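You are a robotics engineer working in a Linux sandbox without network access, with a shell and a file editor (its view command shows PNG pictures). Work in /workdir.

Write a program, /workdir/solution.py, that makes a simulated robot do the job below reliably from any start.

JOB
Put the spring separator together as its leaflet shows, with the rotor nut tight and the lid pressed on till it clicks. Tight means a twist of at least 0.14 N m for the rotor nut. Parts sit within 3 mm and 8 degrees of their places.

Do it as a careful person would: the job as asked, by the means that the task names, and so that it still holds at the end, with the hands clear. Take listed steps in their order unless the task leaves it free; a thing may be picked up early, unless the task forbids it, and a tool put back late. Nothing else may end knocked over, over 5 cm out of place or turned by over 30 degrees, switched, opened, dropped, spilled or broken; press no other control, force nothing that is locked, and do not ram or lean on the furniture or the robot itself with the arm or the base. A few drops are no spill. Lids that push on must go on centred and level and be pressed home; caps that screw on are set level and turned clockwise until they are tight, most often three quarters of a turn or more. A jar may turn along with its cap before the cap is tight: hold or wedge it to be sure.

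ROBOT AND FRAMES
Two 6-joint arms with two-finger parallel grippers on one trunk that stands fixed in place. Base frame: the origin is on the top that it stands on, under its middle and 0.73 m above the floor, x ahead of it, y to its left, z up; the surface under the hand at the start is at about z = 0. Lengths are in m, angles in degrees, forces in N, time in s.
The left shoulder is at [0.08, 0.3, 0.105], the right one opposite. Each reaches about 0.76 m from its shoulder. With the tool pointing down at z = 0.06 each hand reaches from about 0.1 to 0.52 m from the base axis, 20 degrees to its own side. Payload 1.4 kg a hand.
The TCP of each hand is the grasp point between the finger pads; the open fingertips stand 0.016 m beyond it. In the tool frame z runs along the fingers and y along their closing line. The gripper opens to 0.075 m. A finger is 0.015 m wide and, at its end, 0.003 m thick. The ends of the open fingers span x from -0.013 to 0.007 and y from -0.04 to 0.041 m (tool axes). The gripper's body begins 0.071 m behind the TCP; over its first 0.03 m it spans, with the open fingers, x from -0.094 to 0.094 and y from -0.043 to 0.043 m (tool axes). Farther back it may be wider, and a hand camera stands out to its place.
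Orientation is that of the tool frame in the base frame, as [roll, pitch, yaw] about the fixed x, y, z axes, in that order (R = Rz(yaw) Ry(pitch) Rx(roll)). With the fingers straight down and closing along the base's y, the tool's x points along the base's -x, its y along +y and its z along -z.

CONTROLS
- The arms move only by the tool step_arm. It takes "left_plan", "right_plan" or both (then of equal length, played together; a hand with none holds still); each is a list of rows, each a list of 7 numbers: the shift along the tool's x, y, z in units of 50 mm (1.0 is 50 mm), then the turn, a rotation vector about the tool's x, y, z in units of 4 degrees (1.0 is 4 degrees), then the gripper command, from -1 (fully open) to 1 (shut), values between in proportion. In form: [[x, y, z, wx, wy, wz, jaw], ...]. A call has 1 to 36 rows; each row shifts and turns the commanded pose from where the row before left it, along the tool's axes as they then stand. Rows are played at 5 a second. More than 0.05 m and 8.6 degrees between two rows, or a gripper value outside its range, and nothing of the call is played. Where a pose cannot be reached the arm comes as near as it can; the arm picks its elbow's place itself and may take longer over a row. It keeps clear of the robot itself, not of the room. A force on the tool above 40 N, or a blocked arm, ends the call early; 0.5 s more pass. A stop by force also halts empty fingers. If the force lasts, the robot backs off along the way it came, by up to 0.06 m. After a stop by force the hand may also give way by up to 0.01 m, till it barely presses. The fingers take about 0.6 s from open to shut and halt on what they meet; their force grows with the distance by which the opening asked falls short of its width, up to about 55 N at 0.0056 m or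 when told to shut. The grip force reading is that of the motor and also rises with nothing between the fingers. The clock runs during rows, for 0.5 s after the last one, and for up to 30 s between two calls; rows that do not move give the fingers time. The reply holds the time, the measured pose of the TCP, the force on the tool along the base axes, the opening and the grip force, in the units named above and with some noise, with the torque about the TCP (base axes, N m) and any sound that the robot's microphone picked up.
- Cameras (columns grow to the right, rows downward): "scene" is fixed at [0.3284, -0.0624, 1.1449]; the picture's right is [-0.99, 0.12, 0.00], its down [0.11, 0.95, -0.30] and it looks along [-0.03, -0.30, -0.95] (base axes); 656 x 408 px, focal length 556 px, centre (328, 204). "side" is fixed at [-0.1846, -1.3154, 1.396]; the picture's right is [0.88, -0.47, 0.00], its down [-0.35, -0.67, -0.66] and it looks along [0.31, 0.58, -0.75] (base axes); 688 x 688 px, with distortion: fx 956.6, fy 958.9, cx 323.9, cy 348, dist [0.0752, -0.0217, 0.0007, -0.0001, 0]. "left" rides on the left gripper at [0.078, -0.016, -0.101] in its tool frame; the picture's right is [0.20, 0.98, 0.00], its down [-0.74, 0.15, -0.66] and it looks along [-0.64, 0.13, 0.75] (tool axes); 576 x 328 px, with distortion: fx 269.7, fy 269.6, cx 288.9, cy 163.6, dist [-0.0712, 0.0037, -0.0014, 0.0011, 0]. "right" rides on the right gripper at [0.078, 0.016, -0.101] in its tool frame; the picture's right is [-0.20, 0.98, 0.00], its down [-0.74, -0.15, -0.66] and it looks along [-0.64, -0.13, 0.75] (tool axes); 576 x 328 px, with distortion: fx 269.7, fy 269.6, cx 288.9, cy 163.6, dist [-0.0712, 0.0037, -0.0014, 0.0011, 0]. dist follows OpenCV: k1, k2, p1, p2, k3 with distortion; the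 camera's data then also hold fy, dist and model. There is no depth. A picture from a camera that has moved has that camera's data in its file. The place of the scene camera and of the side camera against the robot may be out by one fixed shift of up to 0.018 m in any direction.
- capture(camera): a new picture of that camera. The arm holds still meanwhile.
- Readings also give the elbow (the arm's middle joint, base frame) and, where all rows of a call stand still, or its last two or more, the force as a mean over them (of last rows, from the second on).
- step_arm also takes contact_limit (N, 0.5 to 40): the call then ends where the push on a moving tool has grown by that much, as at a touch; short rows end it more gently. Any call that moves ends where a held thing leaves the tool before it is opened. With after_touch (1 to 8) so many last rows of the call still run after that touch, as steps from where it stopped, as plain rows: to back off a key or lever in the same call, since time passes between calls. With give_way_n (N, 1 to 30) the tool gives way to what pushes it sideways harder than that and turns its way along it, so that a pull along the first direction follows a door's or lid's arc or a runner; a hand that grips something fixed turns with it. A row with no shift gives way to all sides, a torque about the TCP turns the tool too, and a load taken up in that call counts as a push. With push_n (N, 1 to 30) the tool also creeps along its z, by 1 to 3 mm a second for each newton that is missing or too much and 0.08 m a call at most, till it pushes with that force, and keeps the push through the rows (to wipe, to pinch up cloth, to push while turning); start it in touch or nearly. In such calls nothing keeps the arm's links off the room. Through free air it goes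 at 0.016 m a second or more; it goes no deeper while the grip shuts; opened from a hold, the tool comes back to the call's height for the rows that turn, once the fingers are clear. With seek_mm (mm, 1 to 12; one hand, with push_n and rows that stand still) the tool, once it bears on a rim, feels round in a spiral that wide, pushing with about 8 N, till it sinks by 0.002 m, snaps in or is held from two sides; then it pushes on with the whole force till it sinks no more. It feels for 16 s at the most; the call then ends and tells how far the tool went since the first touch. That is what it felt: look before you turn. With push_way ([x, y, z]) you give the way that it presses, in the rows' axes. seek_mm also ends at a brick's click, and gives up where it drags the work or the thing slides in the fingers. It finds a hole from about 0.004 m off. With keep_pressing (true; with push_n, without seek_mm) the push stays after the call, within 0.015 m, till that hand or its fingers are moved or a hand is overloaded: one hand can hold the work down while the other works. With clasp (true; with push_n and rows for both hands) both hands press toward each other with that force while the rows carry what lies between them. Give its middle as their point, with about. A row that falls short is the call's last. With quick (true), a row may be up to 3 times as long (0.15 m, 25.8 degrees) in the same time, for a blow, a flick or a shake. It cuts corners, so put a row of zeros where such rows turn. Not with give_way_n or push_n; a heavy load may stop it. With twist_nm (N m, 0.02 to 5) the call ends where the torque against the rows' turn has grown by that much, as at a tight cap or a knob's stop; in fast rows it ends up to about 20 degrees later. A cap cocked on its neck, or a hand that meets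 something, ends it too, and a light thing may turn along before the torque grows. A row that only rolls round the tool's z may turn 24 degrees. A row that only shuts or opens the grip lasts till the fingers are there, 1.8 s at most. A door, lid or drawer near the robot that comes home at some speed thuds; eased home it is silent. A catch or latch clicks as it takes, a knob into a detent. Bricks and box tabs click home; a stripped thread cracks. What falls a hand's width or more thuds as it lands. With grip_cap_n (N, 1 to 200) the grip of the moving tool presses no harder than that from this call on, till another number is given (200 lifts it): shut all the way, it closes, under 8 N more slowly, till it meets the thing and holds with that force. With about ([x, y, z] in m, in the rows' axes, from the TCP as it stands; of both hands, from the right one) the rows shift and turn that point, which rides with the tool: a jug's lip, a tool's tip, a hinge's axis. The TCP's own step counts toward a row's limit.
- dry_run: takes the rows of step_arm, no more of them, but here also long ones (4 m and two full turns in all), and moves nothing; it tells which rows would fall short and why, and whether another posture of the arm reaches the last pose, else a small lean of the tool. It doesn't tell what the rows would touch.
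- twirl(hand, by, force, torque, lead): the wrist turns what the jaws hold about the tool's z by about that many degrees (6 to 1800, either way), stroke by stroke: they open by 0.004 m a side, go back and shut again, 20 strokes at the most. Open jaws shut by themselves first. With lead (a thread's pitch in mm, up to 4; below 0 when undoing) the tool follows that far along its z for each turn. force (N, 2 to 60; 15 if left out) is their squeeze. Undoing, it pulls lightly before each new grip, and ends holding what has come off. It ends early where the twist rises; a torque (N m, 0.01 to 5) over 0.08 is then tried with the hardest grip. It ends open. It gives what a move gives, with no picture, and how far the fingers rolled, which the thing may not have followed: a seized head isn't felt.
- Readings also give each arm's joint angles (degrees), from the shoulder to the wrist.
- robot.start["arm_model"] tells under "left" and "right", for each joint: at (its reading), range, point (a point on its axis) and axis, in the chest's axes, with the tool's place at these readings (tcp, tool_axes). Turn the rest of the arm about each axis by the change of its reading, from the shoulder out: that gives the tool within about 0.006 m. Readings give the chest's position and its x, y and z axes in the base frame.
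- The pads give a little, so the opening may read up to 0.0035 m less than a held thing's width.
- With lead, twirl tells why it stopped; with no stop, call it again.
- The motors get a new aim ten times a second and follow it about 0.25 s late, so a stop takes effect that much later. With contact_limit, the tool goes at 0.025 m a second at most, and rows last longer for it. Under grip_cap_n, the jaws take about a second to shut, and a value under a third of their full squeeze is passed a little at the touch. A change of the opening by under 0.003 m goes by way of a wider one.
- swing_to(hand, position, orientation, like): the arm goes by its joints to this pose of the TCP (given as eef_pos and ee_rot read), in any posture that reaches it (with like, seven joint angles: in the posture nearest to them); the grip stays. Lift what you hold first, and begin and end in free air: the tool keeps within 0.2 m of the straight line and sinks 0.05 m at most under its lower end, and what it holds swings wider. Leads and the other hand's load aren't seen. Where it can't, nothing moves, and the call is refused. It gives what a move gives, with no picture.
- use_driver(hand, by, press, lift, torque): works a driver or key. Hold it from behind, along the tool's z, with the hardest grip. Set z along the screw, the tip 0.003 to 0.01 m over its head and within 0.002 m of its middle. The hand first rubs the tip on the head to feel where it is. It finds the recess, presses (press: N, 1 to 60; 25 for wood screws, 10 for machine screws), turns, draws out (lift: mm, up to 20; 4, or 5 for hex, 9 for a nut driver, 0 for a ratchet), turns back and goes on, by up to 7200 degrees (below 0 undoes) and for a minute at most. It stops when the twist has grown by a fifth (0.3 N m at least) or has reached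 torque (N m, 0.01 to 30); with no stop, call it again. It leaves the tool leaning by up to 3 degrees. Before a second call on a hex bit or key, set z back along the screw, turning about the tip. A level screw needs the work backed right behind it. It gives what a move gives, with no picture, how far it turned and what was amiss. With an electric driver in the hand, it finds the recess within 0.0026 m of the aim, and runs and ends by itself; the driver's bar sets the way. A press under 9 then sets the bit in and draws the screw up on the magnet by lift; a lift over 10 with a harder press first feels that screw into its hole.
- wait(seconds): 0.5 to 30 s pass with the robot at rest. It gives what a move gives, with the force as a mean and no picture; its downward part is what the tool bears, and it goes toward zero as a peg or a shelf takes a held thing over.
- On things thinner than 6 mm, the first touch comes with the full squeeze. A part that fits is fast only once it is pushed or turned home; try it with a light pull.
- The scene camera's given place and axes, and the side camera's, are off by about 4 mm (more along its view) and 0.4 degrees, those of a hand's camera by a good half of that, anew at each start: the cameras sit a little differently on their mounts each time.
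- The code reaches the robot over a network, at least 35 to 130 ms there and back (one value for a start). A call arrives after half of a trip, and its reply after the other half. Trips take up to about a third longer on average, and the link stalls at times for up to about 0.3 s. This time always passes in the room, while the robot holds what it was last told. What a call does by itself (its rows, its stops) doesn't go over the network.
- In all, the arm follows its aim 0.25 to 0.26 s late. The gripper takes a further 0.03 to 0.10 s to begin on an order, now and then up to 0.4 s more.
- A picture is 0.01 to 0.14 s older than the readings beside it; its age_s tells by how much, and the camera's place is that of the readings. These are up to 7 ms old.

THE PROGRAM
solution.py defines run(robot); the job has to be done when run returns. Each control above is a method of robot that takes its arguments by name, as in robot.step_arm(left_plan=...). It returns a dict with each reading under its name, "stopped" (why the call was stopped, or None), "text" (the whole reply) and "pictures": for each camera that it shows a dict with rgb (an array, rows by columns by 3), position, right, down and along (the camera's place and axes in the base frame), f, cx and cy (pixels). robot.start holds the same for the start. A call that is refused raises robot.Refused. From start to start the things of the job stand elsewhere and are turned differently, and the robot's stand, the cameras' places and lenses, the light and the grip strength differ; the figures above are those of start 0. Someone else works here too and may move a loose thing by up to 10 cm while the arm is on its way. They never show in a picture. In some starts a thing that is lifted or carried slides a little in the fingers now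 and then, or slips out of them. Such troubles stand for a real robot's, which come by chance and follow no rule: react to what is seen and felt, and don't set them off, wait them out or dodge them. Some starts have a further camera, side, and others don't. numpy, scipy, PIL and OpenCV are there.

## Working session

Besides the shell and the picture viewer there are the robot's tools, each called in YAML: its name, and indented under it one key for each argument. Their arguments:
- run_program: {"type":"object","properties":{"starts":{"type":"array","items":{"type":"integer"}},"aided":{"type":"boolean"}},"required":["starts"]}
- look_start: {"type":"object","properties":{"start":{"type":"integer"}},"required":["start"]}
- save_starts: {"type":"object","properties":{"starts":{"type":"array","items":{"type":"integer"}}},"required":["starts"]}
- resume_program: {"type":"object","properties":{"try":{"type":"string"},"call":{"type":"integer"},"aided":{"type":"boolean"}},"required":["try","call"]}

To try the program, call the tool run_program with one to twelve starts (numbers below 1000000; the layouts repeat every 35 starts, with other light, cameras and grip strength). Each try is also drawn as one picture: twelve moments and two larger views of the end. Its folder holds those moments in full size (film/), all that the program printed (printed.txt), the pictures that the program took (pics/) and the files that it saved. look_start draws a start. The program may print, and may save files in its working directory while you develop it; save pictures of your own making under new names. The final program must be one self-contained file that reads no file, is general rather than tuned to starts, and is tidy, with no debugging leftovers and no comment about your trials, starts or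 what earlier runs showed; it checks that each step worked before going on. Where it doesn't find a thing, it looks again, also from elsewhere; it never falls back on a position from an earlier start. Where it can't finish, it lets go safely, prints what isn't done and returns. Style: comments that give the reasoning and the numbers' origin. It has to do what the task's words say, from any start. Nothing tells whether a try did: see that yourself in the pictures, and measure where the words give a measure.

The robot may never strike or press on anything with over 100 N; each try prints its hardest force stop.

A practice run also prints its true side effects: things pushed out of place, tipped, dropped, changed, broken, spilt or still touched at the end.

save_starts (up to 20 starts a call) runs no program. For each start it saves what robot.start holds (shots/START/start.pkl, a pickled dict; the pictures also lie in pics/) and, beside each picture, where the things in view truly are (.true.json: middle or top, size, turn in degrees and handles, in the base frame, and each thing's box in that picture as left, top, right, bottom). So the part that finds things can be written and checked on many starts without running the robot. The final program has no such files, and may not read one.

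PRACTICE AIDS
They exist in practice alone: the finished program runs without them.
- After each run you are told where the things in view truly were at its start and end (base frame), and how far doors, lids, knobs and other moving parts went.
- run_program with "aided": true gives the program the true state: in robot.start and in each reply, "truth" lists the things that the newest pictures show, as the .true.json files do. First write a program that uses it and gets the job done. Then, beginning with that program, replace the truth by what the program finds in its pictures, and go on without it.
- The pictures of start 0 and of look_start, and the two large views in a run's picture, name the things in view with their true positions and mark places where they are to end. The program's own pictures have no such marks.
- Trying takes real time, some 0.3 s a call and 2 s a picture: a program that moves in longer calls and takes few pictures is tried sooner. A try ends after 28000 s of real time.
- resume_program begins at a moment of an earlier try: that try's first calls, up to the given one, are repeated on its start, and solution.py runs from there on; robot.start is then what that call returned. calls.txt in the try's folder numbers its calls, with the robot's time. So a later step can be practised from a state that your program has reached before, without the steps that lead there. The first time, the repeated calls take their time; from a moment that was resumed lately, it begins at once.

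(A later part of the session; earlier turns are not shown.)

```bash
cd /workdir && cat src/p4_arm.py
```

```text
# ---------------------------------------------------------------- cameras and arms

class FixedCamera:
    """The scene or side camera: up to 18 mm and about 0.4 degrees from its given place."""

    def __init__(self, name, picture):
        self.name = name
        self.given = frame([picture['right'], picture['down'], picture['along']], picture['position'])
        self.spread = np.array([10, 10, 10, 0.4, 0.4, 0.4])
        self.errors = np.zeros(6)

    def camera(self, joints, errors):
        return self.given @ motion(errors + 0 * joints)


def finger_points():
    """One finger, with y counted outward from its pad: a plate, 12 mm wide and 3 thick at the tip.

    Its front edge is straight, its back slants at 45 degrees and it thickens
    toward the root, as side pictures of the gripper show.
    """
    points = []
    for z in (16, 13, 10, 6, 2, -3, -9, -16, -24, -32, -42, -52, -60):
        back = np.interp(-z, [-16, 32, 42], [-9, -58, -92])
        thick = np.interp(-z, [-16, 17, 52], [3, 10, 27])
        for x in np.linspace(back, 4, 2 + int((4 - back) / (5 if z > -10 else 10))):
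            points += [(x, 0, z), (x, thick, z)]
    return np.array(points)


FINGER = finger_points()
TIP = 16       # the fingertips, beyond the TCP
TIP_MIDDLE = -2.5  # their middle, along the tool's x
STIFFNESS = np.array([80, 80, 80, 40, 10, 10])  # of the joints, in N m per radian
WIDEST = 75    # the full opening
BACK = 32      # the hand stops this far short of a part, to look at it
DRAWN_IN = np.array([-35, 115, 75, 90])  # shoulder, elbow and wrist with the hand high and near the arm's foot
UPRIGHT = np.array([-5, 80, 80, 90])     # and with the elbow over the foot, where it is in nobody's way
PALM = np.array([(x, y, -72, 15) for x in (-82, -58, -34, -10) for y in (-40, -14, 14, 40)]
                + [(-44, 0, z, 31) for z in (-100, -130, -160, -190)])
PALM_FACE = np.array([(x, y, z) for x in (-94, -4) for y in (-66, 66) for z in (-62, -90)])
# The post between the arms: a round foot, then a tube that leans back.
POLE = np.array([(0, 0, z, 54) for z in (10, 40)] + [(-0.36 * (z - 90), 0, z, 34) for z in range(90, 600, 35)])


class Chain:
    """The kinematics of one arm as its readings have them."""

    def __init__(self, start, side):
        model, chest = start['arm_model'][side], np.array(start['chest position'])
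        real = [i for i, (low, high) in enumerate(model['range']) if high > low]
        self.at, self.limits = np.array(model['at'])[real], np.array(model['range'])[real]
        self.points = P = 1000 * (np.array(model['point'])[real] + chest)
        self.axes = A = unit(np.array(model['axis'])[real])
        self.tool = frame(model['tool_axes'], np.array(model['tcp']) + chest)
        # A turning base, three parallel hinges, and two wrist axes that meet: this has a closed inverse.
        wrist = P[5] + A[5] * ((P[4] - P[5]) @ A[5])
        self.wrist = apply(inverse(self.tool), wrist[None])[0]
        out = unit((wrist - P[0]) * [1, 1, 0])
        across = np.cross(Z, out)
        self.shoulder = (P[1] - P[0]) @ out, P[1][2]
        self.links = [length(np.cross(P[i + 1] - P[i], across)) for i in (1, 2)]
        self.links.append(abs((wrist - P[3]) @ np.cross(across, A[4])))
        pointing = self.tool[:3, 2]
        self.signs = np.sign([A[0] @ Z, *(A[1:4] @ across), A[4] @ np.cross(pointing, across), A[5] @ pointing])
        self.zero = self.at - self.signs * self._angles(self.tool)
        # Balls that hold the links, each with the joint that carries it; the wrist's motor stands out along its axis.
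        balls = [(0, P[0] * [1, 1, 0] + h * Z, 42) for h in (30, 70, 110)]
        balls += [(i, P[i] + t * (P[i + 1] - P[i]), 38) for i in (1, 2) for t in np.linspace(0, 1, 7)]
        above = np.cross(unit(P[3] - P[2]), across)  # the forearm leaves the elbow 60 mm above this line
        balls += [(2, P[2] + t * (P[3] - P[2]) + 60 * (1 - t) * above, 38) for t in (0.15, 0.35, 0.55)]
        balls += [(3, wrist + d * unit(P[4] - wrist), 33) for d in (45, 75)]
        self.carriers, self.balls, self.radii = map(np.array, zip(*balls))

    def _angles(self, T):
        R = T[..., :3, :3]
        wrist = T[..., :3, 3] + R @ self.wrist - self.points[0] * [1, 1, 0]
        out = unit(wrist * [1, 1, 0])
        across, pointing = np.cross(Z, out), R[..., 2]
        pitch = np.arctan2((pointing * out).sum(-1), -pointing[..., 2])
        aside = np.arcsin(np.clip((pointing * across).sum(-1), -1, 1))
        upper, fore, last = self.links
        r = length(wrist[..., :2]) - last * np.sin(pitch) - self.shoulder[0]
        h = wrist[..., 2] + last * np.cos(pitch) - self.shoulder[1]
        span = np.hypot(r, h)
        with np.errstate(invalid='ignore'):
            lift = np.arctan2(r, h) - np.arccos((upper ** 2 + span ** 2 - fore ** 2) / (2 * upper * span))
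            elbow = np.arccos((span ** 2 - upper ** 2 - fore ** 2) / (2 * upper * fore))
        hinge = out * np.cos(pitch)[..., None] + Z * np.sin(pitch)[..., None]
        roll = np.arctan2((R[..., 1] * hinge).sum(-1), -(R[..., 0] * hinge).sum(-1))
        swing = np.arctan2(out[..., 1], out[..., 0])
        return np.degrees(np.stack([swing, lift, elbow, np.pi - pitch - lift - elbow, aside, roll], -1))

    def joints_for(self, T):
        """The joint angles for tool poses; NaN where the arm is too short."""
        return self.zero + self.signs * self._angles(T)

    def margin(self, joints):
        """Degrees to the nearest end of a joint."""
        return np.nan_to_num(np.minimum(joints - self.limits[:, 0], self.limits[:, 1] - joints).min(-1), nan=-99)

    def moved(self, joints):
        """How each link has moved since the start."""
        F = turn(self.axes, joints - self.at)
        F[..., :3, 3] = self.points - (F[..., :3, :3] @ self.points[..., None])[..., 0]
        for i in range(1, 6):
            F[..., i, :, :] = F[..., i - 1, :, :] @ F[..., i, :, :]
        return F

    def forward(self, joints):
        return self.moved(joints)[..., 5, :, :] @ self.tool

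    def loads(self, joints):
        """The torque of the arm's own weight on each joint (N m), from rough masses of the links."""
        F, P = self.moved(joints), self.points
        masses = np.array([0, 1.2, 1.0, 0.45, 0.4, 0.7])
        middles = np.vstack([(P[:-1] + P[1:]) / 2, apply(self.tool, np.array([[-40.0, 0, -100]]))])
        middles, points = (apply(F, p[:, None])[..., 0, :] for p in (middles, P))
        beyond = np.triu(np.ones((6, 6))) * masses
        levers = beyond @ middles - beyond.sum(1)[:, None] * points
        axes = (F[..., :3, :3] @ self.axes[..., None])[..., 0]
        return (axes * np.cross(levers, -9.81e-3 * Z)).sum(-1)


class Arm:
    """An arm with what is known of its errors. Poses here are true ones; the robot gets them as it reads them."""

    # The errors, with how large they may be: the foot's shift and tilt, each
    # joint's zero, how much it gives per N m, and the camera's seat on the hand.
    FOOT, ZERO, GIVE, SEAT = slice(0, 6), slice(6, 12), slice(12, 18), slice(18, 24)
    spread = np.array([6, 6, 3, 0.6, 0.6, 0.01,
                       1, 1, 1, 3, 3, 3,
                       0.001, 0.1, 0.1, 0.4, 0.4, 0.4,
                       2, 2, 4, 0.4, 0.4, 0.4])

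    def __init__(self, robot, side):
        self.robot, self.name = robot, side
        self.chain = Chain(robot.start, side)
        picture = robot.start['pictures'][side]
        self.seat = inverse(self.chain.tool) @ frame(
            [picture['right'], picture['down'], picture['along']], picture['position'])
        lens = self.seat[:3, 3] - 12 * self.seat[:3, 2]
        stalk = [(*(lens * [t, t, 1]), 8) for t in (0, 0.2, 0.4, 0.6)]
        self.body = np.vstack([PALM, stalk, [(*lens, 21)]])
        self.foot = self.chain.points[0] * [1, 1, 0]
        self.errors = np.zeros(len(self.spread))
        self.gap = WIDEST   # how far the fingers are to open
        self.closed = False
        self.load = None    # the thing in the fingers,
        self.grip = None    # its pose in the tool's frame,
        self.anchor = None  # and that pose when it was grasped or last slid
        self.heard = ''     # the sounds since it was grasped
        self.barred = []    # postures that it could not get to
        self.home = np.r_[0, DRAWN_IN, 0]  # where it waits while the other works
        self.read(robot.start)
        self.aim = self.joints  # where the motors' command would bring the joints in free air

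    def read(self, reply):
        self.reply = reply
        self.heard += str(reply.get('heard', ''))
        R = Rotation.from_euler('xyz', reply[self.name + '_ee_rot'], degrees=True).as_matrix()
        self.joints = self.chain.joints_for(frame(R.T, reply[self.name + '_eef_pos']))
        self.opening = 1000 * reply[self.name + '_opening']
        self.force = np.array(reply[self.name + '_ft_force'])
        self.torque = np.array(reply[self.name + '_ft_torque'])

    def _bent(self, joints, errors):
        return joints + errors[..., self.ZERO] + errors[..., self.GIVE] * self.chain.loads(joints)

    def _stand(self, errors):
        return shift(self.foot) @ motion(errors[..., self.FOOT]) @ shift(-self.foot)

    def tool(self, joints, errors=None):
        errors = self.errors if errors is None else errors
        return self._stand(errors) @ self.chain.forward(self._bent(joints, errors))

    def camera(self, joints, errors):
        return self.tool(joints, errors) @ self.seat @ motion(errors[..., self.SEAT])

    @property
    def pose(self):
        return self.tool(self.joints)

    @property
    def told(self):
        """Where the tool would be if nothing held the soft joints back."""
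        return self.tool(self.aim)

    @property
    def eye(self):
        """The camera's pose in the tool's frame."""
        return self.seat @ motion(self.errors[self.SEAT])

    def joints_for(self, T):
        """The readings at which the tool truly is at T."""
        bent = self.chain.joints_for(inverse(self._stand(self.errors)) @ T)
        known = np.nan_to_num(bent)
        joints = known
        for _ in range(3):
            joints = joints + known - self._bent(joints, self.errors)
        return joints + 0 * bent

    def eased(self, T, pivot=None):
        """T, tipped outward just enough for the wrist's range, which ends first high up.

        The pivot (tool frame) stays put: the load's foot, or else the fingertips.
        """
        if pivot is None:
            pivot = self.grip[:3, 3] if self.load else TIP * Z
        point = T[..., :3, 3] + (T[..., :3, :3] @ pivot[..., None])[..., 0]
        axis, tip, eased = np.cross(unit((point - self.foot) * [1, 1, 0]), Z), 0, T
        for _ in range(3):
            over = np.nan_to_num(self.joints_for(eased)[..., 3] - self.chain.limits[3, 1] + 2)
            tip = np.clip(tip + over / 1.5, 0, 10)  # a degree of lean unbends the wrist by about 1.5
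            eased = shift(point) @ turn(axis, tip) @ shift(-point) @ T
        return eased

    def link_balls(self, joints):
        F = self._stand(self.errors) @ self.chain.moved(self._bent(joints, self.errors))
        return apply(F[..., self.chain.carriers, :, :], self.chain.balls[:, None])[..., 0, :]

    @staticmethod
    def fingers(gap):
        one = FINGER + gap / 2 * Y
        return one, one * [1, -1, 1]

    def hand(self, gap):
        """Balls (x, y, z, radius) that stand for the hand, in the tool's frame."""
        points = np.vstack(self.fingers(gap))
        return np.vstack([np.c_[points, np.zeros(len(points))], self.body])

    def outside(self):
        """The same for the hand as it is, with its load."""
        if not self.load:
            return self.hand(self.gap)
        points = apply(self.grip, self.load.shape.points[::6])
        return np.vstack([np.c_[points, np.zeros(len(points))], self.hand(self.opening)])

    def balls(self, joints):
        """Balls for the whole arm in one posture, in the base frame."""
        hand = self.hand(self.opening)
        return np.vstack([np.c_[apply(self.tool(joints), hand[:, :3]), hand[:, 3]],
                          np.c_[self.link_balls(joints), self.chain.radii]])

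    def springs(self, force, torque=0 * Z):
        """How far the joints' command has to lead them (degrees) to press on the load's foot like this (N, N m)."""
        F = self.chain.moved(self.joints)
        axes, points = (F[:, :3, :3] @ self.chain.axes[..., None])[..., 0], apply(F, self.chain.points[:, None])[:, 0]
        levers = ((self.pose @ self.grip)[:3, 3] - points) / 1000
        return np.degrees((axes * (np.cross(levers, force) + torque)).sum(1) / STIFFNESS)

    def play(self, path, free=True):
        """Go through these joint readings; tells whether the last was reached without a stop.

        Rows are relative, so the command itself never shows. But whatever the joints miss
        it by in `free` air is sag, drift or friction, and the next move makes up for most of it.
        """
        path = np.reshape(path, (-1, 6))
        if self.chain.margin(path).min() < -1:
            raise Setback('the %s arm does not reach that far' % self.name)
        path = np.vstack([self.aim, np.clip(path, *self.chain.limits.T)])
        poses = self.chain.forward(np.vstack([self.aim] + [self.joint_line(a, b, 45) for a, b in zip(path, path[1:])]))
        steps = twist_of(inverse(poses[:-1]) @ poses[1:]) / [50, 50, 50, 4, 4, 4]
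        rows = np.c_[steps, np.full(len(steps), 1 if self.closed else 1 - 2 * self.gap / WIDEST)].tolist()
        for first in range(0, len(rows), 36):
            before = self.opening
            self.read(self.robot.step_arm(**{self.name + '_plan': rows[first:first + 36]}))
            if self.reply['stopped'] or extra(self.reply): log('REPLY', self.reply['stopped'], extra(self.reply), 'open', self.opening)
            if self.load and ('left the tool' in str(self.reply['stopped']) or self.opening < before - 6):
                part, self.load, self.aim = self.load, None, self.joints
                part.lost(self.pose @ self.grip)
                self.open()
                self.draw_back()
                raise Setback('the %s slipped out' % part.name)
            if self.reply['stopped'] or any('out of reach' in key for key in self.reply):
                self.aim = self.joints
                return False
        self.aim = path[-1] + 0.7 * free * (self.joints - path[-1])
        return True

    def line(self, goal, free=True):
        """Tell the tool to go straight to a pose, by 6 mm (or degrees) a row at most."""
        told = self.told
        count = int(length(twist_of(inverse(told) @ goal).reshape(2, 3)).max() / 6) + 1
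        return self.play(self.joints_for(between(told, goal, np.arange(1, count + 1) / count)), free)

    def settle(self, goal, within):
        """Go to a pose in free air, and again until the tool is that near to it."""
        goal = self.eased(goal)
        for _ in range(6):
            self.line(goal)
            if length((goal - self.pose)[:3, 3]) < within:
                return

    def shut(self):
        self.closed = True
        self.play([self.aim] * 2, free=False)

    def take(self, part, grip):
        self.load, self.grip, self.anchor, self.heard = part, grip, grip, ''

    def open(self):
        """Let go, after easing off: a hand that still pressed would jump."""
        self.play(self.joints, free=False)
        self.closed, self.load = False, None
        self.play([self.aim] * 2, free=False)

    def drawn_back(self, T):
        return self.eased(T @ shift(-BACK * Z), TIP * Z)

    def draw_back(self):
        """Back off along the fingers; near the end of its reach the arm lifts from the shoulder instead."""
        goal = self.drawn_back(self.pose)
        if self.chain.margin(self.joints_for(goal)) > -1:
            self.line(goal)
        else:
            self.play(self.joint_line(self.aim, self.aim - [0, 4, 0, 0, 0, 0], 6))

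    def joint_line(self, start, end, step=30):
        """Readings from `start` to `end`, so close that no row goes over `step` mm or 8.2 degrees."""
        poses = self.chain.forward(np.linspace(start, end, 21))
        moves = twist_of(inverse(poses[:-1]) @ poses[1:])
        count = 20 * max(length(moves[:, :3]).max() / step, length(moves[:, 3:]).max() / 8.2)
        return np.linspace(start, end, int(count) + 2)[1:]
```

```bash
cd /workdir && cat src/p5_world.py src/p6_look.py
```

```text
# ---------------------------------------------------------------- what is where

# How sure a place is, as a shift and a turn about the base axes.
STANDING = np.array([30, 30, 0.2, 0.2, 0.2, 30])   # flat on the table, anywhere
PROPPED = np.array([30, 30, 4, 8, 8, 30])          # perhaps on the edge of something
SEATED = np.array([1.5, 1.5, 1, 1.5, 1.5, 3])       # in its seat, with the play that it has there
ASKEW = np.array([3, 3, 4, 4, 4, 4])               # at its seat, but perhaps not in it
HELD = np.array([0.5, 0.6, 0.5, 1, 1.5, 1.5])      # just grasped, along and about the tool's axes
SLIDE = np.array([2, 0.7, 3, 2, 5, 3])             # after sliding in the fingers
LEEWAY = np.array([1, 1, 1, 1.5, 1.5, 1.5])        # added when searching, in case of a nudge
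SQUARE = np.eye(4)[None]
WOBBLE = np.array([0.2, 0.2, 0.2, 0.06, 0.06, 0.06])  # what the arm's error model leaves unexplained


class Spot:
    """One place of a thing, from being put there until being moved. Its pictures stay true for the arms' errors."""

    def __init__(self, pose, spread):
        self.pose, self.first, self.spread = pose, pose, spread
        self.seen_by, self.doubted = set(), False
        own = np.kron(np.eye(2), pose[:3, :3])
        self.firmness = own.T @ np.diag(1 / spread ** 2.0) @ own


class Thing:
    def __init__(self, name, shape, colour, period, rests=(np.eye(4),)):
        """It looks the same after a turn by `period` (0 if round); `rests` are the ways it can lie on the table."""
        self.name, self.shape, self.colour, self.period, self.rests = name, shape, colour, period, rests
        self.spot = None
        self.seated = False
        self.let_downs = []  # places where it was expected and wasn't

    def lost(self, place):
        self.let_downs.append(apply(place, self.shape.middle[None])[0])
        self.spot, self.seated = None, False

    @property
    def pose(self):
        return self.spot.pose

    @property
    def middle(self):
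        return apply(self.pose, self.shape.middle[None])[0]


class Grasp(NamedTuple):
    pose: np.ndarray  # of the tool, in the part's frame
    width: float
    cost: float


class Part(Thing):
    """A thing to be fitted: how it is held, and where it goes."""
    grasps = ()
    slants = SQUARE  # how it may stand to its seat as it goes in
    slack = False  # still to be tightened or pressed home

    def held(self, width, faces, depths, asides=(0,), cost=0, leans=np.arange(0, 136, 7.5)):
        """Add grasps, leaning every way. The pads close across `width` along the y of the frames `faces`,
        with the fingertips `depths` beyond their origins; the deeper the better."""
        choices = product(range(len(faces)), np.union1d(leans, np.negative(leans)), depths, asides)
        face, lean, deep, aside = np.transpose(list(choices))
        poses = faces[face.astype(int)] @ turn(Y, lean) @ DOWN @ shift(np.c_[aside - TIP_MIDDLE, 0 * deep, deep - TIP])
        # The fingers have to miss the rest of the part, open or shut, even when 1.5 mm too deep.
        fingers = np.vstack(Arm.fingers(width + 2) + Arm.fingers(width + 16)) + 1.5 * Z
        points = apply(poses, fingers[fingers[:, 2] > -45]).astype(np.float32)
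        free = self.shape.distance(points.reshape(-1, 3)).reshape(len(poses), -1).min(1) > 0.3
        costs = cost + 2 * (max(depths) - deep) + np.abs(aside - np.median(asides))
        self.grasps += tuple(Grasp(pose, width, cost) for pose, cost in zip(poses[free], costs[free]))

    def fitted(self, carrier, at, entries, over, twist):
        """Its foot comes to lie `at` in the carrier's frame. It comes straight down from `over` mm higher,
        and has to be on its mark at each of the heights `entries`, where it may be twisted to and fro."""
        self.carrier, self.seat, self.entries, self.over, self.twist = carrier, shift(at), entries, over, twist

    @property
    def place(self):
        return (self.carrier.pose if self.carrier.seated else self.carrier.place) @ self.seat

    @property
    def in_place(self):
        """Within 2.5 mm and 4 degrees of its seat, inside the job's 3 and 8; a slack part stands up to 8 mm proud."""
        off = twist_of(inverse(self.place @ self.turns) @ self.pose)
        turned = np.abs(off[:, 5]).min() if self.period else 0
        off = off[np.abs(off[:, 5]).argmin()]
        return max(length(off[:2]), off[2] - 5.5 * self.slack) < 2.5 and max(length(off[3:5]), turned) < 4

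    @property
    def turns(self):
        """The turns about its axis that make no difference."""
        return turn(Z, np.arange(0, 360, self.period or 15))


def adjoint(T):
    """Takes a small twist in T's own frame to the frame that T is given in."""
    R = T[:3, :3]
    return np.block([[R, np.radians(np.cross(T[:3, 3], R.T).T)], [np.zeros((3, 3)), R]])


class Survey:
    """All fits so far, solved together for the places of the things and the errors of the cameras and arms."""

    def __init__(self, rigs):
        self.rigs, self.spots, self.sightings = rigs, [], []
        self.solve()

    @staticmethod
    def whitened(fit):
        """The fit as six equations of unit noise, root @ twist = target, allowing for the camera's wobble."""
        A = adjoint(inverse(fit.pose))
        keep = inverse(np.eye(6) + fit.H @ (A @ np.diag(WOBBLE ** 2) @ A.T + np.outer(fit.depth, fit.depth)))
        values, vectors = np.linalg.eigh(keep @ fit.H)
        roots = np.sqrt(np.maximum(values, 1e-4))
        return roots[:, None] * vectors.T, vectors.T @ keep @ fit.b / roots

    def surprise(self, fit, spot):
        """Chi squared of the fit against what was known; about 6 if the thing is still at this spot."""
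        root, target = self.whitened(fit)
        miss = target - root @ twist_of(inverse(fit.view.pose @ fit.pose) @ spot.pose)
        return miss @ np.linalg.solve(np.eye(6) + root @ self.doubt(fit.view, spot) @ root.T, miss)

    def add(self, fit, spot):
        if spot not in self.spots:
            self.spots.append(spot)
        self.sightings.append((fit.view.rig, fit.view.joints, spot, fit.pose, *self.whitened(fit)))
        self.solve()
        fit.view.refresh()

    def _columns(self, owner):
        first = 0
        for other in self.rigs + self.spots:
            size = 6 if isinstance(other, Spot) else len(other.errors)
            if other is owner:
                return np.arange(first, first + size)
            first += size

    @staticmethod
    def _offsets(rig, joints, places, seen):
        """The twist from each fit to where the survey has the thing, and its change with the rig's errors."""
        errors = rig.errors + 1e-3 * np.eye(len(rig.errors) + 1)[:, None, 1:]
        twists = twist_of(inverse(rig.camera(joints, errors) @ seen) @ places)
        return twists[0], np.moveaxis(twists[1:] - twists[0], 0, -1) / 1e-3

    def solve(self, rounds=2):
        size = sum(len(rig.errors) for rig in self.rigs) + 6 * len(self.spots)
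        columns = {owner: self._columns(owner) for owner in self.rigs + self.spots}
        for lap in range(rounds):
            H, b = np.zeros((size, size)), np.zeros(size)
            for spot in self.spots:
                H[np.ix_(columns[spot], columns[spot])] = spot.firmness
                b[columns[spot]] = spot.firmness @ twist_of(inverse(spot.pose) @ spot.first)
            for rig in self.rigs:
                H[columns[rig], columns[rig]] = 1 / rig.spread ** 2
                b[columns[rig]] = -rig.errors / rig.spread ** 2
                own = [sighting for sighting in self.sightings if sighting[0] is rig]
                if not own:
                    continue
                _, joints, spots, seen, roots, wanted = zip(*own)
                offsets, slopes = self._offsets(rig, np.array(joints), np.array([s.pose for s in spots]), np.array(seen))
                for i, (spot, root, target) in enumerate(zip(spots, roots, wanted)):
                    miss = target - root @ offsets[i]
                    J = np.hstack([root @ slopes[i], root])
                    # A fit that disagrees with all the rest is a wrong one; a new one gets its say first.
                    fresh = lap == 0 and own[i] is self.sightings[-1]
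                    weight = 1 if fresh else 1 / (1 + miss @ miss / 30)
                    both = np.r_[columns[rig], columns[spot]]
                    H[np.ix_(both, both)] += weight * J.T @ J
                    b[both] += weight * J.T @ miss
            self.covariance = inverse(H)
            step = self.covariance @ b
            for rig in self.rigs:
                rig.errors = rig.errors + step[columns[rig]]
            for spot in self.spots:
                spot.pose = spot.pose @ motion(step[columns[spot]])

    def doubt(self, view, spot):
        """The covariance of a spot's pose as this view should see it, in the thing's frame."""
        seen = view.from_base @ spot.pose
        slopes = self._offsets(view.rig, view.joints[None], spot.pose, seen)[1][0]
        A, rig = adjoint(inverse(seen)), self._columns(view.rig)
        doubt = A @ np.diag(WOBBLE ** 2) @ A.T
        if spot not in self.spots:
            return doubt + slopes @ self.covariance[np.ix_(rig, rig)] @ slopes.T + inverse(spot.firmness)
        J, both = np.hstack([slopes, np.eye(6)]), np.r_[rig, self._columns(spot)]
        return doubt + J @ self.covariance[np.ix_(both, both)] @ J.T


class World:
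    """The things on the table and the robot's ways of looking at them."""

    def __init__(self, robot):
        self.robot = robot
        self.arms = [Arm(robot, 'right'), Arm(robot, 'left')]
        pictures = robot.start['pictures']
        self.cameras = [FixedCamera(name, pictures[name]) for name in ('scene', 'side') if name in pictures]
        self.survey = Survey(self.arms + self.cameras)
        self.base = Thing('base', base_shape(), 'grey', 360)
        self.base.seated = True
        self.cup = Part('catch cup', cup_shape(), 'blue', 0)
        self.rotor = Part('rotor', rotor_shape(), 'orange', 90)
        self.nut = Part('rotor nut', nut_shape(), 'steel', 0)
        self.drum = Part('drum', drum_shape(), 'cream', 360)
        self.gate = Part('chute gate', gate_shape(), 'black', 180, [motion([-18.5, 0, 5.8, 0, 90, 0])])
        self.lid = Part('lid', lid_shape(), 'blue', 0)
        self.hopper = Part('hopper', hopper_shape(), 'orange', 0)
        self.cup.held(55, shift([50 * Z]), (10, 6))
        self.rotor.held(20, shift(19.5 * Z) @ turn(Z, np.arange(0, 90, 15)), (7, 5, 3, 1))
        self.nut.held(24.2, shift([8 * Z]), (5, 3.5, 2, 0.5))
        for x in (62, 72, 88):
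            self.drum.held(24, shift([x, 0, 37]) @ turn(Z, [0, 180]), (7,), cost=(x - 62) / 5)
        wall = turn(Z, np.arange(0, 360, 30))[:, None] @ shift([0, 38.75, 58]) @ turn(Z, [0, 180])
        self.drum.held(5, wall.reshape(-1, 4, 4), (5,), asides=(1, 4.5, 8), cost=30)
        self.gate.held(21.6, shift([29.3 * Z]), (3.5, 2, 0.5, -1), asides=(-1, 0, 1), leans=range(33, 62, 4))
        self.gate.held(21.6, shift([29.3 * Z]), (3.5, 1.5, -0.5, -2.5), asides=(-6, -3, 0, 3, 6), leans=range(60, 136, 10))
        self.gate.held(37, motion([[0, 0, 18.5, 90, 0, 0]]) @ turn(Y, 90) @ turn(Z, [0, 180]), (3.5, 2, 0.5), cost=8)
        self.lid.held(32, shift([20 * Z]), (6, 4, 2, 0))
        self.hopper.held(56, shift([41 * Z]), (8, 5))
        self.cup.fitted(self.base, (98, 0, 5.5), (6.5,), over=25, twist=5)
        self.rotor.fitted(self.base, (0, 0, 73), (36, 22), over=48, twist=22)
        self.nut.fitted(self.base, (0, 0, 99), (10,), over=28, twist=22)
        self.drum.fitted(self.base, (0, 0, 70), (8,), over=54, twist=3)
        self.gate.fitted(self.drum, (68, 0, 29), (18.5,), over=30, twist=2)
        self.lid.fitted(self.drum, (0, 0, 54.8), (7.2,), over=22, twist=3.5)
        self.hopper.fitted(self.lid, (0, 0, 12.5), (14.5,), over=27, twist=12)
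        # The slot is 1.4 mm wider than the blade, which lets its first 5 mm in at a slant.
        self.gate.slants = shift(16 * Z) @ turn(Y, [0, -4, 4, -8, 8, -12, 12]) @ shift(-16 * Z)
        self.nut.slack = self.lid.slack = True
        self.rest = Thing('gate rest', rest_shape(), 'wood', 180)
        self.leaflets = [Thing('leaflet', leaflet_shape(), 'paper', 360) for _ in range(2)]
        self.parts = [self.cup, self.rotor, self.nut, self.drum, self.gate, self.lid, self.hopper]

    @property
    def things(self):
        return [thing for thing in [self.base, self.rest] + self.leaflets + self.parts if thing.spot]

    @property
    def main(self):
        """The arm that does the fitting; the other only fetches what that one can't reach."""
        return min(self.arms, key=lambda arm: length(arm.foot - self.base.middle) if self.base.spot else 0)

    def other(self, arm):
        return self.arms[arm is self.arms[0]]

    def view(self, rig, picture=None):
        """A picture, with the robot's own parts marked in it."""
        picture = picture or self.robot.capture(camera=rig.name)['pictures'][rig.name]
        joints = np.zeros(6)
        if rig in self.arms:
            # The picture's own pose is given ten times as finely as the tool's.
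            taken = frame([picture['right'], picture['down'], picture['along']], picture['position'])
            joints = rig.joints = rig.chain.joints_for(taken @ inverse(rig.seat))
        view = View(picture, rig, joints)
        balls = np.vstack([POLE] + [arm.balls(arm.joints) for arm in self.arms if arm is not rig])
        view.cover_balls(apply(view.from_base, balls[:, :3]), balls[:, 3] + 6)
        if rig in self.arms:
            for finger in rig.fingers(rig.opening):
                view.cover_block(apply(inverse(rig.eye), finger), 5)
            view.cover_block(apply(inverse(rig.eye), PALM_FACE), 5)
        return view

    def others(self, view, thing):
        """What may hide the thing in this view."""
        placed = [(other, other.pose) for other in self.things]
        placed += [(arm.load, arm.pose @ arm.grip) for arm in self.arms if arm.load]
        return [(other.shape, view.from_base @ place) for other, place in placed if other is not thing]

    def note(self, thing, fit, spot):
        thing.spot = spot
        spot.seen_by.add(fit.view.rig)
        self.survey.add(fit, spot)

    def track(self, view, thing):
        """Fit a thing where it should be. If it is plainly not there, forget its place."""
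        spot = thing.spot
        pose, others = view.from_base @ spot.pose, self.others(view, thing)
        share = view.outline(thing.shape, pose, others)[3]
        if share < 0.15 or (view.rig in self.arms and length(pose[:3, 3]) > 450):
            return None
        fit = view.find_near(thing, pose, others, self.survey.doubt(view, spot) + np.diag(LEEWAY ** 2))
        if not fit or fit.merit < 0.36 or self.survey.surprise(fit, spot) > 40: log('    track', thing.name, 'share %.2f' % share, fit and 'merit %.2f chi %.1f' % (fit.merit, self.survey.surprise(fit, spot)))
        if fit and fit.merit > 0.36:
            if self.survey.surprise(fit, spot) < 40:
                self.note(thing, fit, spot)
                return fit
            if thing in self.parts and share > 0.4:  # it has been nudged, along the table or in its seat's play
                place = view.pose @ fit.pose
                slid = shift((place - spot.pose)[:3, 3] * [1, 1, 0]) @ spot.pose
                self.note(thing, fit, Spot(place if thing.seated else slid, spot.spread))
                return fit
        elif share > 0.7 and thing in self.parts and not thing.seated:
            thing.lost(spot.pose)
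        return None

    def search_seat(self, view, part):
        """Look for a part at its seat, however it lies there; tells whether it was seen."""
        spot = Spot(part.place @ shift(2 * Z), ASKEW)
        fit = view.find_near(part, view.from_base @ spot.pose, self.others(view, part), self.survey.doubt(view, spot))
        log('search seat', part.name, fit and 'merit %.2f share %.2f' % (fit.merit, fit.share))
        if fit and fit.merit > 0.38 and fit.share > 0.3:
            self.note(part, fit, spot)
            return True
        return False

    def search(self, view, thing):
        """Look all over the picture for a thing whose place isn't known."""
        others = self.others(view, thing)
        if thing in self.leaflets:  # they stand in a row at the back, facing the robot
            seeds, reach, swing, spread = [(500, y, 0) for y in range(-500, 601, 100)], 70, 6, PROPPED
        else:
            seeds, reach, swing = view.blobs(thing, others)[:6], max(20, 0.7 * thing.shape.radius), 180
            spread = PROPPED if thing is self.gate else STANDING
        found = []
        for seed in seeds:
            score, place = view.find_on_table(thing, seed, thing.rests[0], others, reach, swing)
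            if score < 0.4 or self.overlaps(thing, place):
                continue
            spot = Spot(place, spread)
            fit = view.align(thing, view.from_base @ place, others, self.survey.doubt(view, spot), score)
            if fit and fit.sure:
                middle = apply(place, thing.shape.middle[None])
                tried = sum(length(middle - old)[0] < 15 for old in thing.let_downs)
                if thing in self.parts and self.base.spot and middle[0, 1] > self.base.pose[1, 3] + 340:
                    tried += 2  # the other kit's parts lie there, and some look alike from afar
                found.append((fit.merit * min(1, 0.4 + 0.7 * fit.share) * 0.85 ** tried, (fit, spot)))
        merit, best = best_of(found + [(0, None)])
        log('search', view.rig.name, thing.name, np.sort([f[0] for f in found])[::-1].round(2), best and best[1].pose[:3, 3].round())
        if merit > (0.3 if thing in self.leaflets else 0.4):
            self.note(thing, *best)

    def overlaps(self, thing, place):
        """Whether the thing would stand in another there, or on an arm's mounting plate."""
        middle = apply(place, thing.shape.middle[None])[0]
        if any((np.abs(middle - arm.foot)[:2] < (42, 105)).all() for arm in self.arms):
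            return True
        if thing in self.leaflets:
            return any(other.spot and length(other.middle - middle) < 400 for other in self.leaflets)
        return any(other is not thing and not (thing is self.gate and other is self.base)
                   and length((other.middle - middle)[:2]) < 25 for other in self.things)

    def follow_load(self, view):
        """Bring the held part's place in the fingers up to date.

        The camera sees it from the same side every time, so a second picture adds nothing, and one
        says little about its distance. The grasp told that better, unless the part has slid since.
        """
        arm = view.rig
        part, A = arm.load, adjoint(inverse(arm.anchor) @ shift(10 * Z))
        held, slid = (A @ np.diag(spread ** 2) @ A.T for spread in (HELD, SLIDE))
        pose, others = inverse(arm.eye) @ arm.grip, self.others(view, part)
        fits = [view.find_near(part, pose, others, wider * slid) for wider in (0.25, 1, 4)]
        merit, fit = best_of([(fit.merit, fit) for fit in fits if fit] + [(0.36, None)])
        if not fit:
            log('  load', part.name, 'NOT SEEN', [f and round(f.merit, 2) for f in fits])
            return
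        root, target = Survey.whitened(fit)
        miss = target - root @ twist_of(inverse(arm.eye @ fit.pose) @ arm.anchor)
        for doubt in (held, slid):
            pull = np.linalg.solve(np.eye(6) + root @ doubt @ root.T, miss)
            arm.grip = arm.anchor @ motion(doubt @ root.T @ pull)
            log('  load', part.name, 'merit %.2f share %.2f chi %.1f' % (fit.merit, fit.share, miss @ pull), 'off anchor', twist_of(shift(-10 * Z) @ arm.grip @ inverse(arm.anchor) @ shift(10 * Z)), 'open %.1f' % arm.opening)
            if miss @ pull < 25:
                break
        if doubt is slid:
            arm.anchor = arm.grip

    def look(self, rig, picture=None, search=False):
        """Take a picture and bring all places up to date by it."""
        view = self.view(rig, picture)
        view.fits = {thing: self.track(view, thing) for thing in self.things if thing not in self.leaflets}
        log('look', rig.name, ' '.join('%s %.2f' % (t.name[-5:], f.merit) for t, f in view.fits.items() if f))
        if search:
            # Of two things of one colour, the one whose model doesn't fit the other comes first.
            for thing in (*self.leaflets, self.base, self.drum, self.lid, self.cup, self.rotor, self.hopper,
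                          self.rest, self.gate, self.nut):
                if not thing.spot and not any(arm.load is thing for arm in self.arms):
                    self.search(view, thing)
        return view
```

```bash
cd /workdir && cat src/p7_plan.py
```

```text
# ---------------------------------------------------------------- getting about

ROOMY = 40     # clearances beyond this are all the same
CRUISE = 72    # a hand travels this high: over the tallest loose part (62), wherever it has been moved to
RISE = 30      # and lifts it this far straight up
NUT_GAP = 36   # the opening between two strokes: 6 mm a side


class Planner:
    """Finds postures and ways that keep an arm clear of everything known."""

    def __init__(self, world):
        self.world = world

    def scene(self, fitted=(), gone=()):
        """Where everything is, or would be with these parts fitted and those out of the way."""
        places = {thing: (thing.pose, thing.seated) for thing in self.world.things}
        places.update({part: (part.place, True) for part in fitted if not part.seated})
        return {thing: place for thing, place in places.items() if thing not in gone}

    def clearance(self, arm, joints, scene=None, gap=None):
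        """For each posture, the least distance of the arm, load and all, from anything else.

        With a `gap` it is for grasping, once the other arm is home. The table and what is
        assembled are known so well that a fingertip's millimetre from them then counts as 3.5.
        """
        hand = arm.outside() if gap is None else arm.hand(gap)
        links, fixed = arm.link_balls(joints), arm.chain.carriers < 2
        points = np.concatenate([apply(arm.tool(joints), hand[:, :3]), links[:, ~fixed]], 1)
        radii = np.r_[hand[:, 3], arm.chain.radii[~fixed]]
        scale = np.where(radii == 0, 1 if gap is None else 3.5, 1)
        # The table stands in a corner, with walls 380 mm behind the base and 860 mm left of it.
        # Another kit takes up its left end, from about half a metre on, with posts 120 mm tall.
        base = self.world.base
        back, left = (points[..., i] + radii - (base.pose[i, 3] if base.spot else np.inf) for i in (0, 1))
        room = np.min([scale * (points[..., 2] - radii - 125 * (left > 450)), 380 - back, 860 - left], (0, 2), initial=ROOMY)
        for barred in arm.barred:
            room[np.abs(joints - barred)[:, :5].max(1) < 5] = 0
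        # The robot itself: the post, the other arm, and this arm's own foot and upper arm.
        some = (radii > 0) | (np.arange(len(radii)) % 8 == 0)
        other = self.world.other(arm)
        balls = np.vstack([POLE, other.balls(other.joints if gap is None else other.home)[2 * len(FINGER):]])
        balls[len(POLE):, 3] += 12  # the robot itself won't bring its arms closer
        apart = cdist(points[:, some].reshape(-1, 3), balls[:, :3]) - balls[:, 3]
        room = np.minimum(room, (apart.min(1).reshape(len(room), -1) - radii[some]).min(1))
        some[len(hand):] = False
        own = length(points[:, some, None] - links[:, None, fixed]) - arm.chain.radii[fixed] - radii[some, None]
        room = np.minimum(room, own.min((1, 2)))
        for thing, (place, seated) in (scene or self.scene()).items():
            padding = radii + 5 * (thing in self.world.leaflets)  # these are seen only from afar
            shape, local, weight = thing.shape, apply(inverse(place), points), scale ** seated
            within = room[:, None] / weight + padding
            row, column = np.nonzero(np.max([np.abs(local[..., i] - shape.middle[i]) - shape.size[i] / 2
                                             for i in range(3)], 0) < within)
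            apart = shape.distance(local[row, column], within[row, column]) - padding[column]
            np.minimum.at(room, row, apart * weight[column])
        return room

    def way(self, arm, goal):
        """The readings, row by row, of a short and clear way to the goal.

        It is the cheapest path over stops above both ends. A leg is checked only once it
        is part of such a path, and then costs the more, the more room it lacks.
        """
        ends, hand = np.array([arm.aim, goal]), arm.outside()
        tools = arm.tool(ends)

        def room(postures):
            lowest = (apply(arm.tool(postures), hand[:, :3])[..., 2] - hand[:, 3]).min(1)
            return np.c_[lowest, self.clearance(arm, postures)]

        def lack(postures):
            far = length(arm.tool(postures)[:, None, :3, 3] - tools[:, :3, 3])
            wanted = (at_ends + far[..., None] * [0.5, 0.3] - 3).min(1).clip(None, [CRUISE, 25])
            lacking = (wanted - room(postures)).clip(0)
            return np.where(lacking[:, 1] > 0.6 * wanted[:, 1].clip(0), np.inf, lacking @ [0.25, 1])

        at_ends = room(ends)  # near its ends a way can't have much more room than they have
        backed = [shift(far * Z) @ tools for far in (35, 80)] + [tools @ shift(-far * Z) for far in (35, 80)]
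        stops = [ends - [0, lift, 0, 0, 0, 0] for lift in (8, 18, 32)] + [arm.joints_for(arm.eased(T)) for T in backed]
        stops += [[(swing, *bend, roll) for swing in (*ends[:, 0], ends[:, 0].mean(), ends[:, 0].mean() / 2)
                   for bend in (DRAWN_IN, UPRIGHT) for roll in ends[:, 5]]]
        stops = np.vstack(stops)
        stops = stops[arm.chain.margin(stops) > 0]
        stops = np.vstack([ends, stops[lack(stops) < 10]])
        costs = 5 + (np.abs(stops[:, None] - stops) * [1, 1, 1, 1, 0.5, 0.2]).max(-1)
        checked = set()
        while True:
            before, route = dijkstra(costs, indices=0, return_predecessors=True)[1], [1]
            if before[1] < 0:
                arm.barred.append(goal)
                raise Setback('there is no clear way for the %s arm' % arm.name)
            while route[0]:
                route.insert(0, before[route[0]])
            legs = list(zip(route, route[1:]))
            new = [leg for leg in legs if leg not in checked]
            if not new:
                log('way', arm.name, len(checked), len(stops), route, '%.1f' % max(lack(arm.joint_line(stops[a], stops[b], 15)).max() for a, b in legs))
                return np.vstack([arm.joint_line(stops[a], stops[b]) for a, b in legs])
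            a, b = new[0]
            costs[a, b] += 20 * lack(arm.joint_line(stops[a], stops[b], 15)).max()
            checked.add((a, b))

    def vantages(self, arm, target, distances, least=20):
        """Postures from which the hand's camera has the target between the picture's edge and the fingertips."""
        heading = np.degrees(np.arctan2(*(target - arm.foot)[1::-1]))
        leans = motion([(0, 0, 0, aside, -out, 0) for out in (-15, 0, 15, 30, 45, 60) for aside in (-20, 0, 20)])
        turns = turn(Z, heading) @ leans[:, None] @ turn(Z, np.arange(-120, 121, 20)) @ DOWN
        spots = apply(arm.eye, np.outer(distances, unit(np.array([0, -0.3, 1]))))
        joints = arm.joints_for((shift(target) @ turns[:, :, None] @ shift(-spots)).reshape(-1, 4, 4))
        joints = joints[arm.chain.margin(joints) > 3]
        eyes, tips = arm.camera(joints, arm.errors)[:, :3, 3], arm.tool(joints)[:, :3, 3]
        joints = joints[(angle_between(unit(eyes - target), Z) < 55) & (tips[:, 2] > CRUISE + TIP)]
        return joints[self.clearance(arm, joints) > least] if len(joints) else joints

    def sight(self, arm, postures, target):
        """For each posture, by how much the camera's line to the target misses the things that stand about."""
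        eyes = arm.camera(postures, arm.errors)[:, :3, 3]
        points = (target + (eyes - target)[:, None] * np.linspace(0.1, 0.8, 22)[:, None]).reshape(-1, 3)
        apart = [thing.shape.distance(apply(inverse(thing.pose), points)).reshape(len(eyes), -1).min(1)
                 for thing in self.world.things if length(thing.middle - target) > 8]
        return np.min(apart, 0, initial=ROOMY)

    def free_spots(self, part, shun=None):
        """Places on the table with room for the part and a hand, the best first. Around the base there is table."""
        world = self.world
        spots = TABLE_GRID[(length(TABLE_GRID - world.base.middle * [1, 1, 0]) < 220) & (TABLE_GRID[:, 0] > 130)]
        if shun is not None:
            spots = spots[length((spots - shun)[:, :2]) > 170]
        room = np.full(len(spots), np.inf)
        for thing in world.things:
            if thing is not part:
                points = apply(thing.pose, thing.shape.points[::3])
                room = np.minimum(room, length(spots[:, None, :2] - points[:, :2]).min(1))
                room[thing.shape.distance(apply(inverse(thing.pose), spots + 3 * Z)) < 0] = 0
        room -= max(20, *part.shape.size / 2)
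        merit = np.minimum(room, 60) - 0.15 * np.abs(length(spots - world.main.foot) - 340)
        best = []
        for i in np.argsort(-merit):
            if room[i] > 10 and all(length(spots[i] - other) > 70 for other in best):
                best.append(spots[i])
        return best[:5]

    def free_places(self, part, shun=None):
        """The part's ways of lying at those spots."""
        for spot, lies in product(self.free_spots(part, shun), part.rests):
            middle = apply(lies, part.shape.middle[None])[0] * [1, 1, 0]
            for yaw in range(0, 360, 30) if part.period or abs(lies[2, 2]) < 0.99 else [0]:
                yield shift(spot) @ turn(Z, yaw) @ shift(-middle) @ lies

    def strokes(self, arm, nut, height, tool):
        """The longest clockwise run of turns, 8 degrees apart, for a hand at `tool` in the frame of the nut on its stud."""
        yaws = np.arange(360, -360, -8)
        joints = arm.joints_for(nut.place @ shift(height * Z) @ turn(Z, yaws) @ tool)
        able = arm.chain.margin(joints) > 1.5
        if able.any():
            able[able] = self.clearance(arm, joints[able], self.scene(gone=[nut]), NUT_GAP) > 2.5
        return max(np.split(yaws, np.flatnonzero(~able)), key=len)[1:]

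    def ease(self, part, scene):
        """The least cost of just picking the part up."""
        cost = np.inf
        for arm in self.world.arms:
            if cost > 30:
                cost = min(cost, Station(self, arm, part, scene, part.pose).carry()[0])
        return cost

    def errand(self, part, direct=True, shun=None):
        """The best next move for a part, or None.

        Where no grasp serves both ends, the part is set down on the way, better placed or turned.
        """
        main, now = self.world.main, self.scene()
        then = self.scene(fitted=self.world.parts[:self.world.parts.index(part)])
        goal = Station(self, main, part, then)
        cost, hold = Station(self, main, part, now, part.pose).carry(goal) if direct else (np.inf, None)
        best = cost - 15, hold and Errand(main, part, hold, None)  # 15 for the risk of handling it twice
        if cost < 45:
            return best[1]
        stops = [Station(self, main, part, then, place) for place in self.free_places(part, shun)]
        for arm in sorted(self.world.arms, key=lambda arm: arm is not main):
            here, untried, handover = Station(self, arm, part, now, part.pose), list(stops), 30 * (arm is not main)
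            least = here.carry()[0] + handover + 8  # a gain of under 8 isn't worth the search
            for _ in stops[:30]:
                stop = min(untried, key=lambda stop: stop.bounds(goal).min())
                untried.remove(stop)
                if least + stop.bounds(goal).min() < best[0] and least + stop.carry(goal)[0] < best[0]:
                    cost, hold = here.carry(Station(self, arm, part, now, stop.place))
                    cost += handover + stop.carry(goal)[0]
                    if cost < best[0]:
                        best = cost, Errand(arm, part, hold, stop.place)
        log('errand', part.name, '%.0f' % best[0])
        return best[1]

    def next_move(self, part):
        """What to do next so as to fit this part, and without shutting in a later one."""
        parts = self.world.parts
        loose = [other for other in parts if other.spot and not other.seated and other is not part]
        first, direct = part, True
        for other in loose:
            rest = [thing for thing in loose if thing is not other]
            in_seat = part.shape.distance(apply(inverse(part.place) @ other.pose, other.shape.points)).min() < 4
            afterwards = self.ease(other, self.scene([part], rest))
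            if in_seat or afterwards > 25 and afterwards > self.ease(other, self.scene(gone=rest + [part])) + 6:
                first, direct = other, False
                break
        errand = self.errand(first, direct)
        if errand:
            return errand
        # Loose parts may be in the hand's way: move the one whose absence helps most, or else the nearest.
        others = [other for other in loose + [part] if other is not first]
        if self.ease(first, self.scene(gone=others)) + 10 < self.ease(first, self.scene()):
            blocker = min(others, key=lambda other: (round(min(self.ease(first, self.scene(gone=[other])), 99) / 10),
                                                     length(other.middle - first.middle)))
            errand = self.errand(blocker, False, shun=first.middle)
        errand = errand or not direct and self.errand(part)
        if not errand:
            first.lost(first.pose)  # perhaps it was seen wrongly
            for arm in self.world.arms:
                arm.barred.clear()
            raise Setback('there is no way to grasp the ' + first.name)
        return errand


class Hold(NamedTuple):
    grasp: Grasp
    turned: np.ndarray  # the turn of the part that makes no difference
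    gap: float          # how far to open


class Errand(NamedTuple):
    arm: Arm
    part: Part
    hold: Hold
    stop: np.ndarray  # where to set it down; None for its seat


class Station:
    """The ways in which an arm can hold a part at one place: by each grasp, at each turn that makes no difference."""

    def __init__(self, planner, arm, part, scene, stop=None, grasps=None):
        """`stop` is where the part lies or is to be set down; None stands for its seat."""
        place, rise, slants = (part.place, part.over, part.slants) if stop is None else (stop, RISE, SQUARE)
        if part.spot and stop is part.pose and abs(stop[2, 2]) < 0.5:
            slants = turn(Z, [0, -12, 12])  # a lying part may be picked up with the hand canted; the pads set it square
        self.planner, self.arm = planner, arm
        self.place, self.scene = place, {thing: where for thing, where in scene.items() if thing is not part}
        self.grasps, self.known = grasps or part.grasps, {}
        self.own = np.array([grasp.cost for grasp in self.grasps])
        self.turns = (part.turns[:, None] @ slants).reshape(-1, 4, 4)
        tools = place @ self.turns @ np.array([grasp.pose for grasp in self.grasps])[:, None]
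        self.rough = np.full(tools.shape[:2], np.inf)      # the costs, but for clearance
        self.joints = np.zeros(tools.shape[:2] + (5, 6))   # at the part, drawn back from it, and with it lifted
        # Fingers that point down, more or less, stay off the table and can get there.
        hand = arm.hand(self.grasps[0].width)
        able = tools[..., 2, 2] < -0.4
        able[able] = (tools[able][:, 2] @ np.c_[hand[:, :3], np.ones(len(hand))].T - hand[:, 3]).min(1) > 0.7
        if able.any():
            able[able] = arm.chain.margin(arm.joints_for(tools[able])) > -2
        if able.any():
            tools = tools[able][:, None]
            drawn = arm.eased(tools @ shift(np.outer([0, 0.4, 1], -BACK * Z)), TIP * Z)
            lifted = arm.eased(shift(np.outer([0.4, 1], rise * Z)) @ tools, (inverse(tools) @ place)[..., :3, 3])
            stops = np.concatenate([drawn, lifted], 1)
            self.joints[able] = arm.joints_for(stops)
            margin = arm.chain.margin(self.joints[able]).min(1)
            tipped = length(twist_of(inverse(tools) @ stops[:, [0, -1]])[..., 3:])
            awkward = 0.1 * angle_between(tools[:, 0, :3, 2], -Z) + 0.3 * np.abs(90 - angle_between(tools[:, 0, :3, 1], Z))
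            self.rough[able] = np.where(margin > 1, 40 / np.clip(margin, 3, 20) + awkward + tipped @ [3, 1], np.inf)
        self.rough += np.tile(3 * length(twist_of(slants)[:, 3:]), len(part.turns))
        self.least = self.rough.min(1) + 3  # what each grasp costs here at least

    def best(self, index):
        """The least cost of one grasp here, clearance included, and the hold that has it."""
        if index not in self.known:
            grasp, best = self.grasps[index], (np.inf, None)
            for play, extra in ((16, 0), (8, 8)):  # a narrow opening asks for a surer aim
                gap, able = min(grasp.width + play, WIDEST), np.flatnonzero(self.rough[index] + extra + 3 < best[0])
                room = np.full(len(able), np.inf)
                for stops in self.joints[index].swapaxes(0, 1):
                    if len(able):
                        room = np.minimum(room, self.planner.clearance(self.arm, stops[able], self.scene, gap))
                        able, room = able[room > 2.5], room[room > 2.5]
                costs = self.rough[index, able] + extra + 60 / np.minimum(room, 20)
                if costs.min(initial=np.inf) < best[0]:
                    best = costs.min(), Hold(grasp, self.turns[able[costs.argmin()]], gap)
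            self.known[index], self.least[index] = best, best[0]
        return self.known[index]

    def bounds(self, goal=None):
        """For each grasp, the least that it can cost to take the part from here (to the goal)."""
        return self.own + self.least + (goal.least if goal else 0)

    def carry(self, goal=None):
        """The least cost of taking the part from here (to the goal), and the hold for it."""
        bounds, best = self.bounds(goal), (np.inf, None)
        for index in np.argsort(bounds):
            if bounds[index] >= best[0] - 3:
                break
            cost = self.own[index] + (goal.best(index)[0] if goal else 0)
            if cost < best[0] and cost + self.best(index)[0] < best[0]:
                best = cost + self.best(index)[0], self.best(index)[1]
        return best
```

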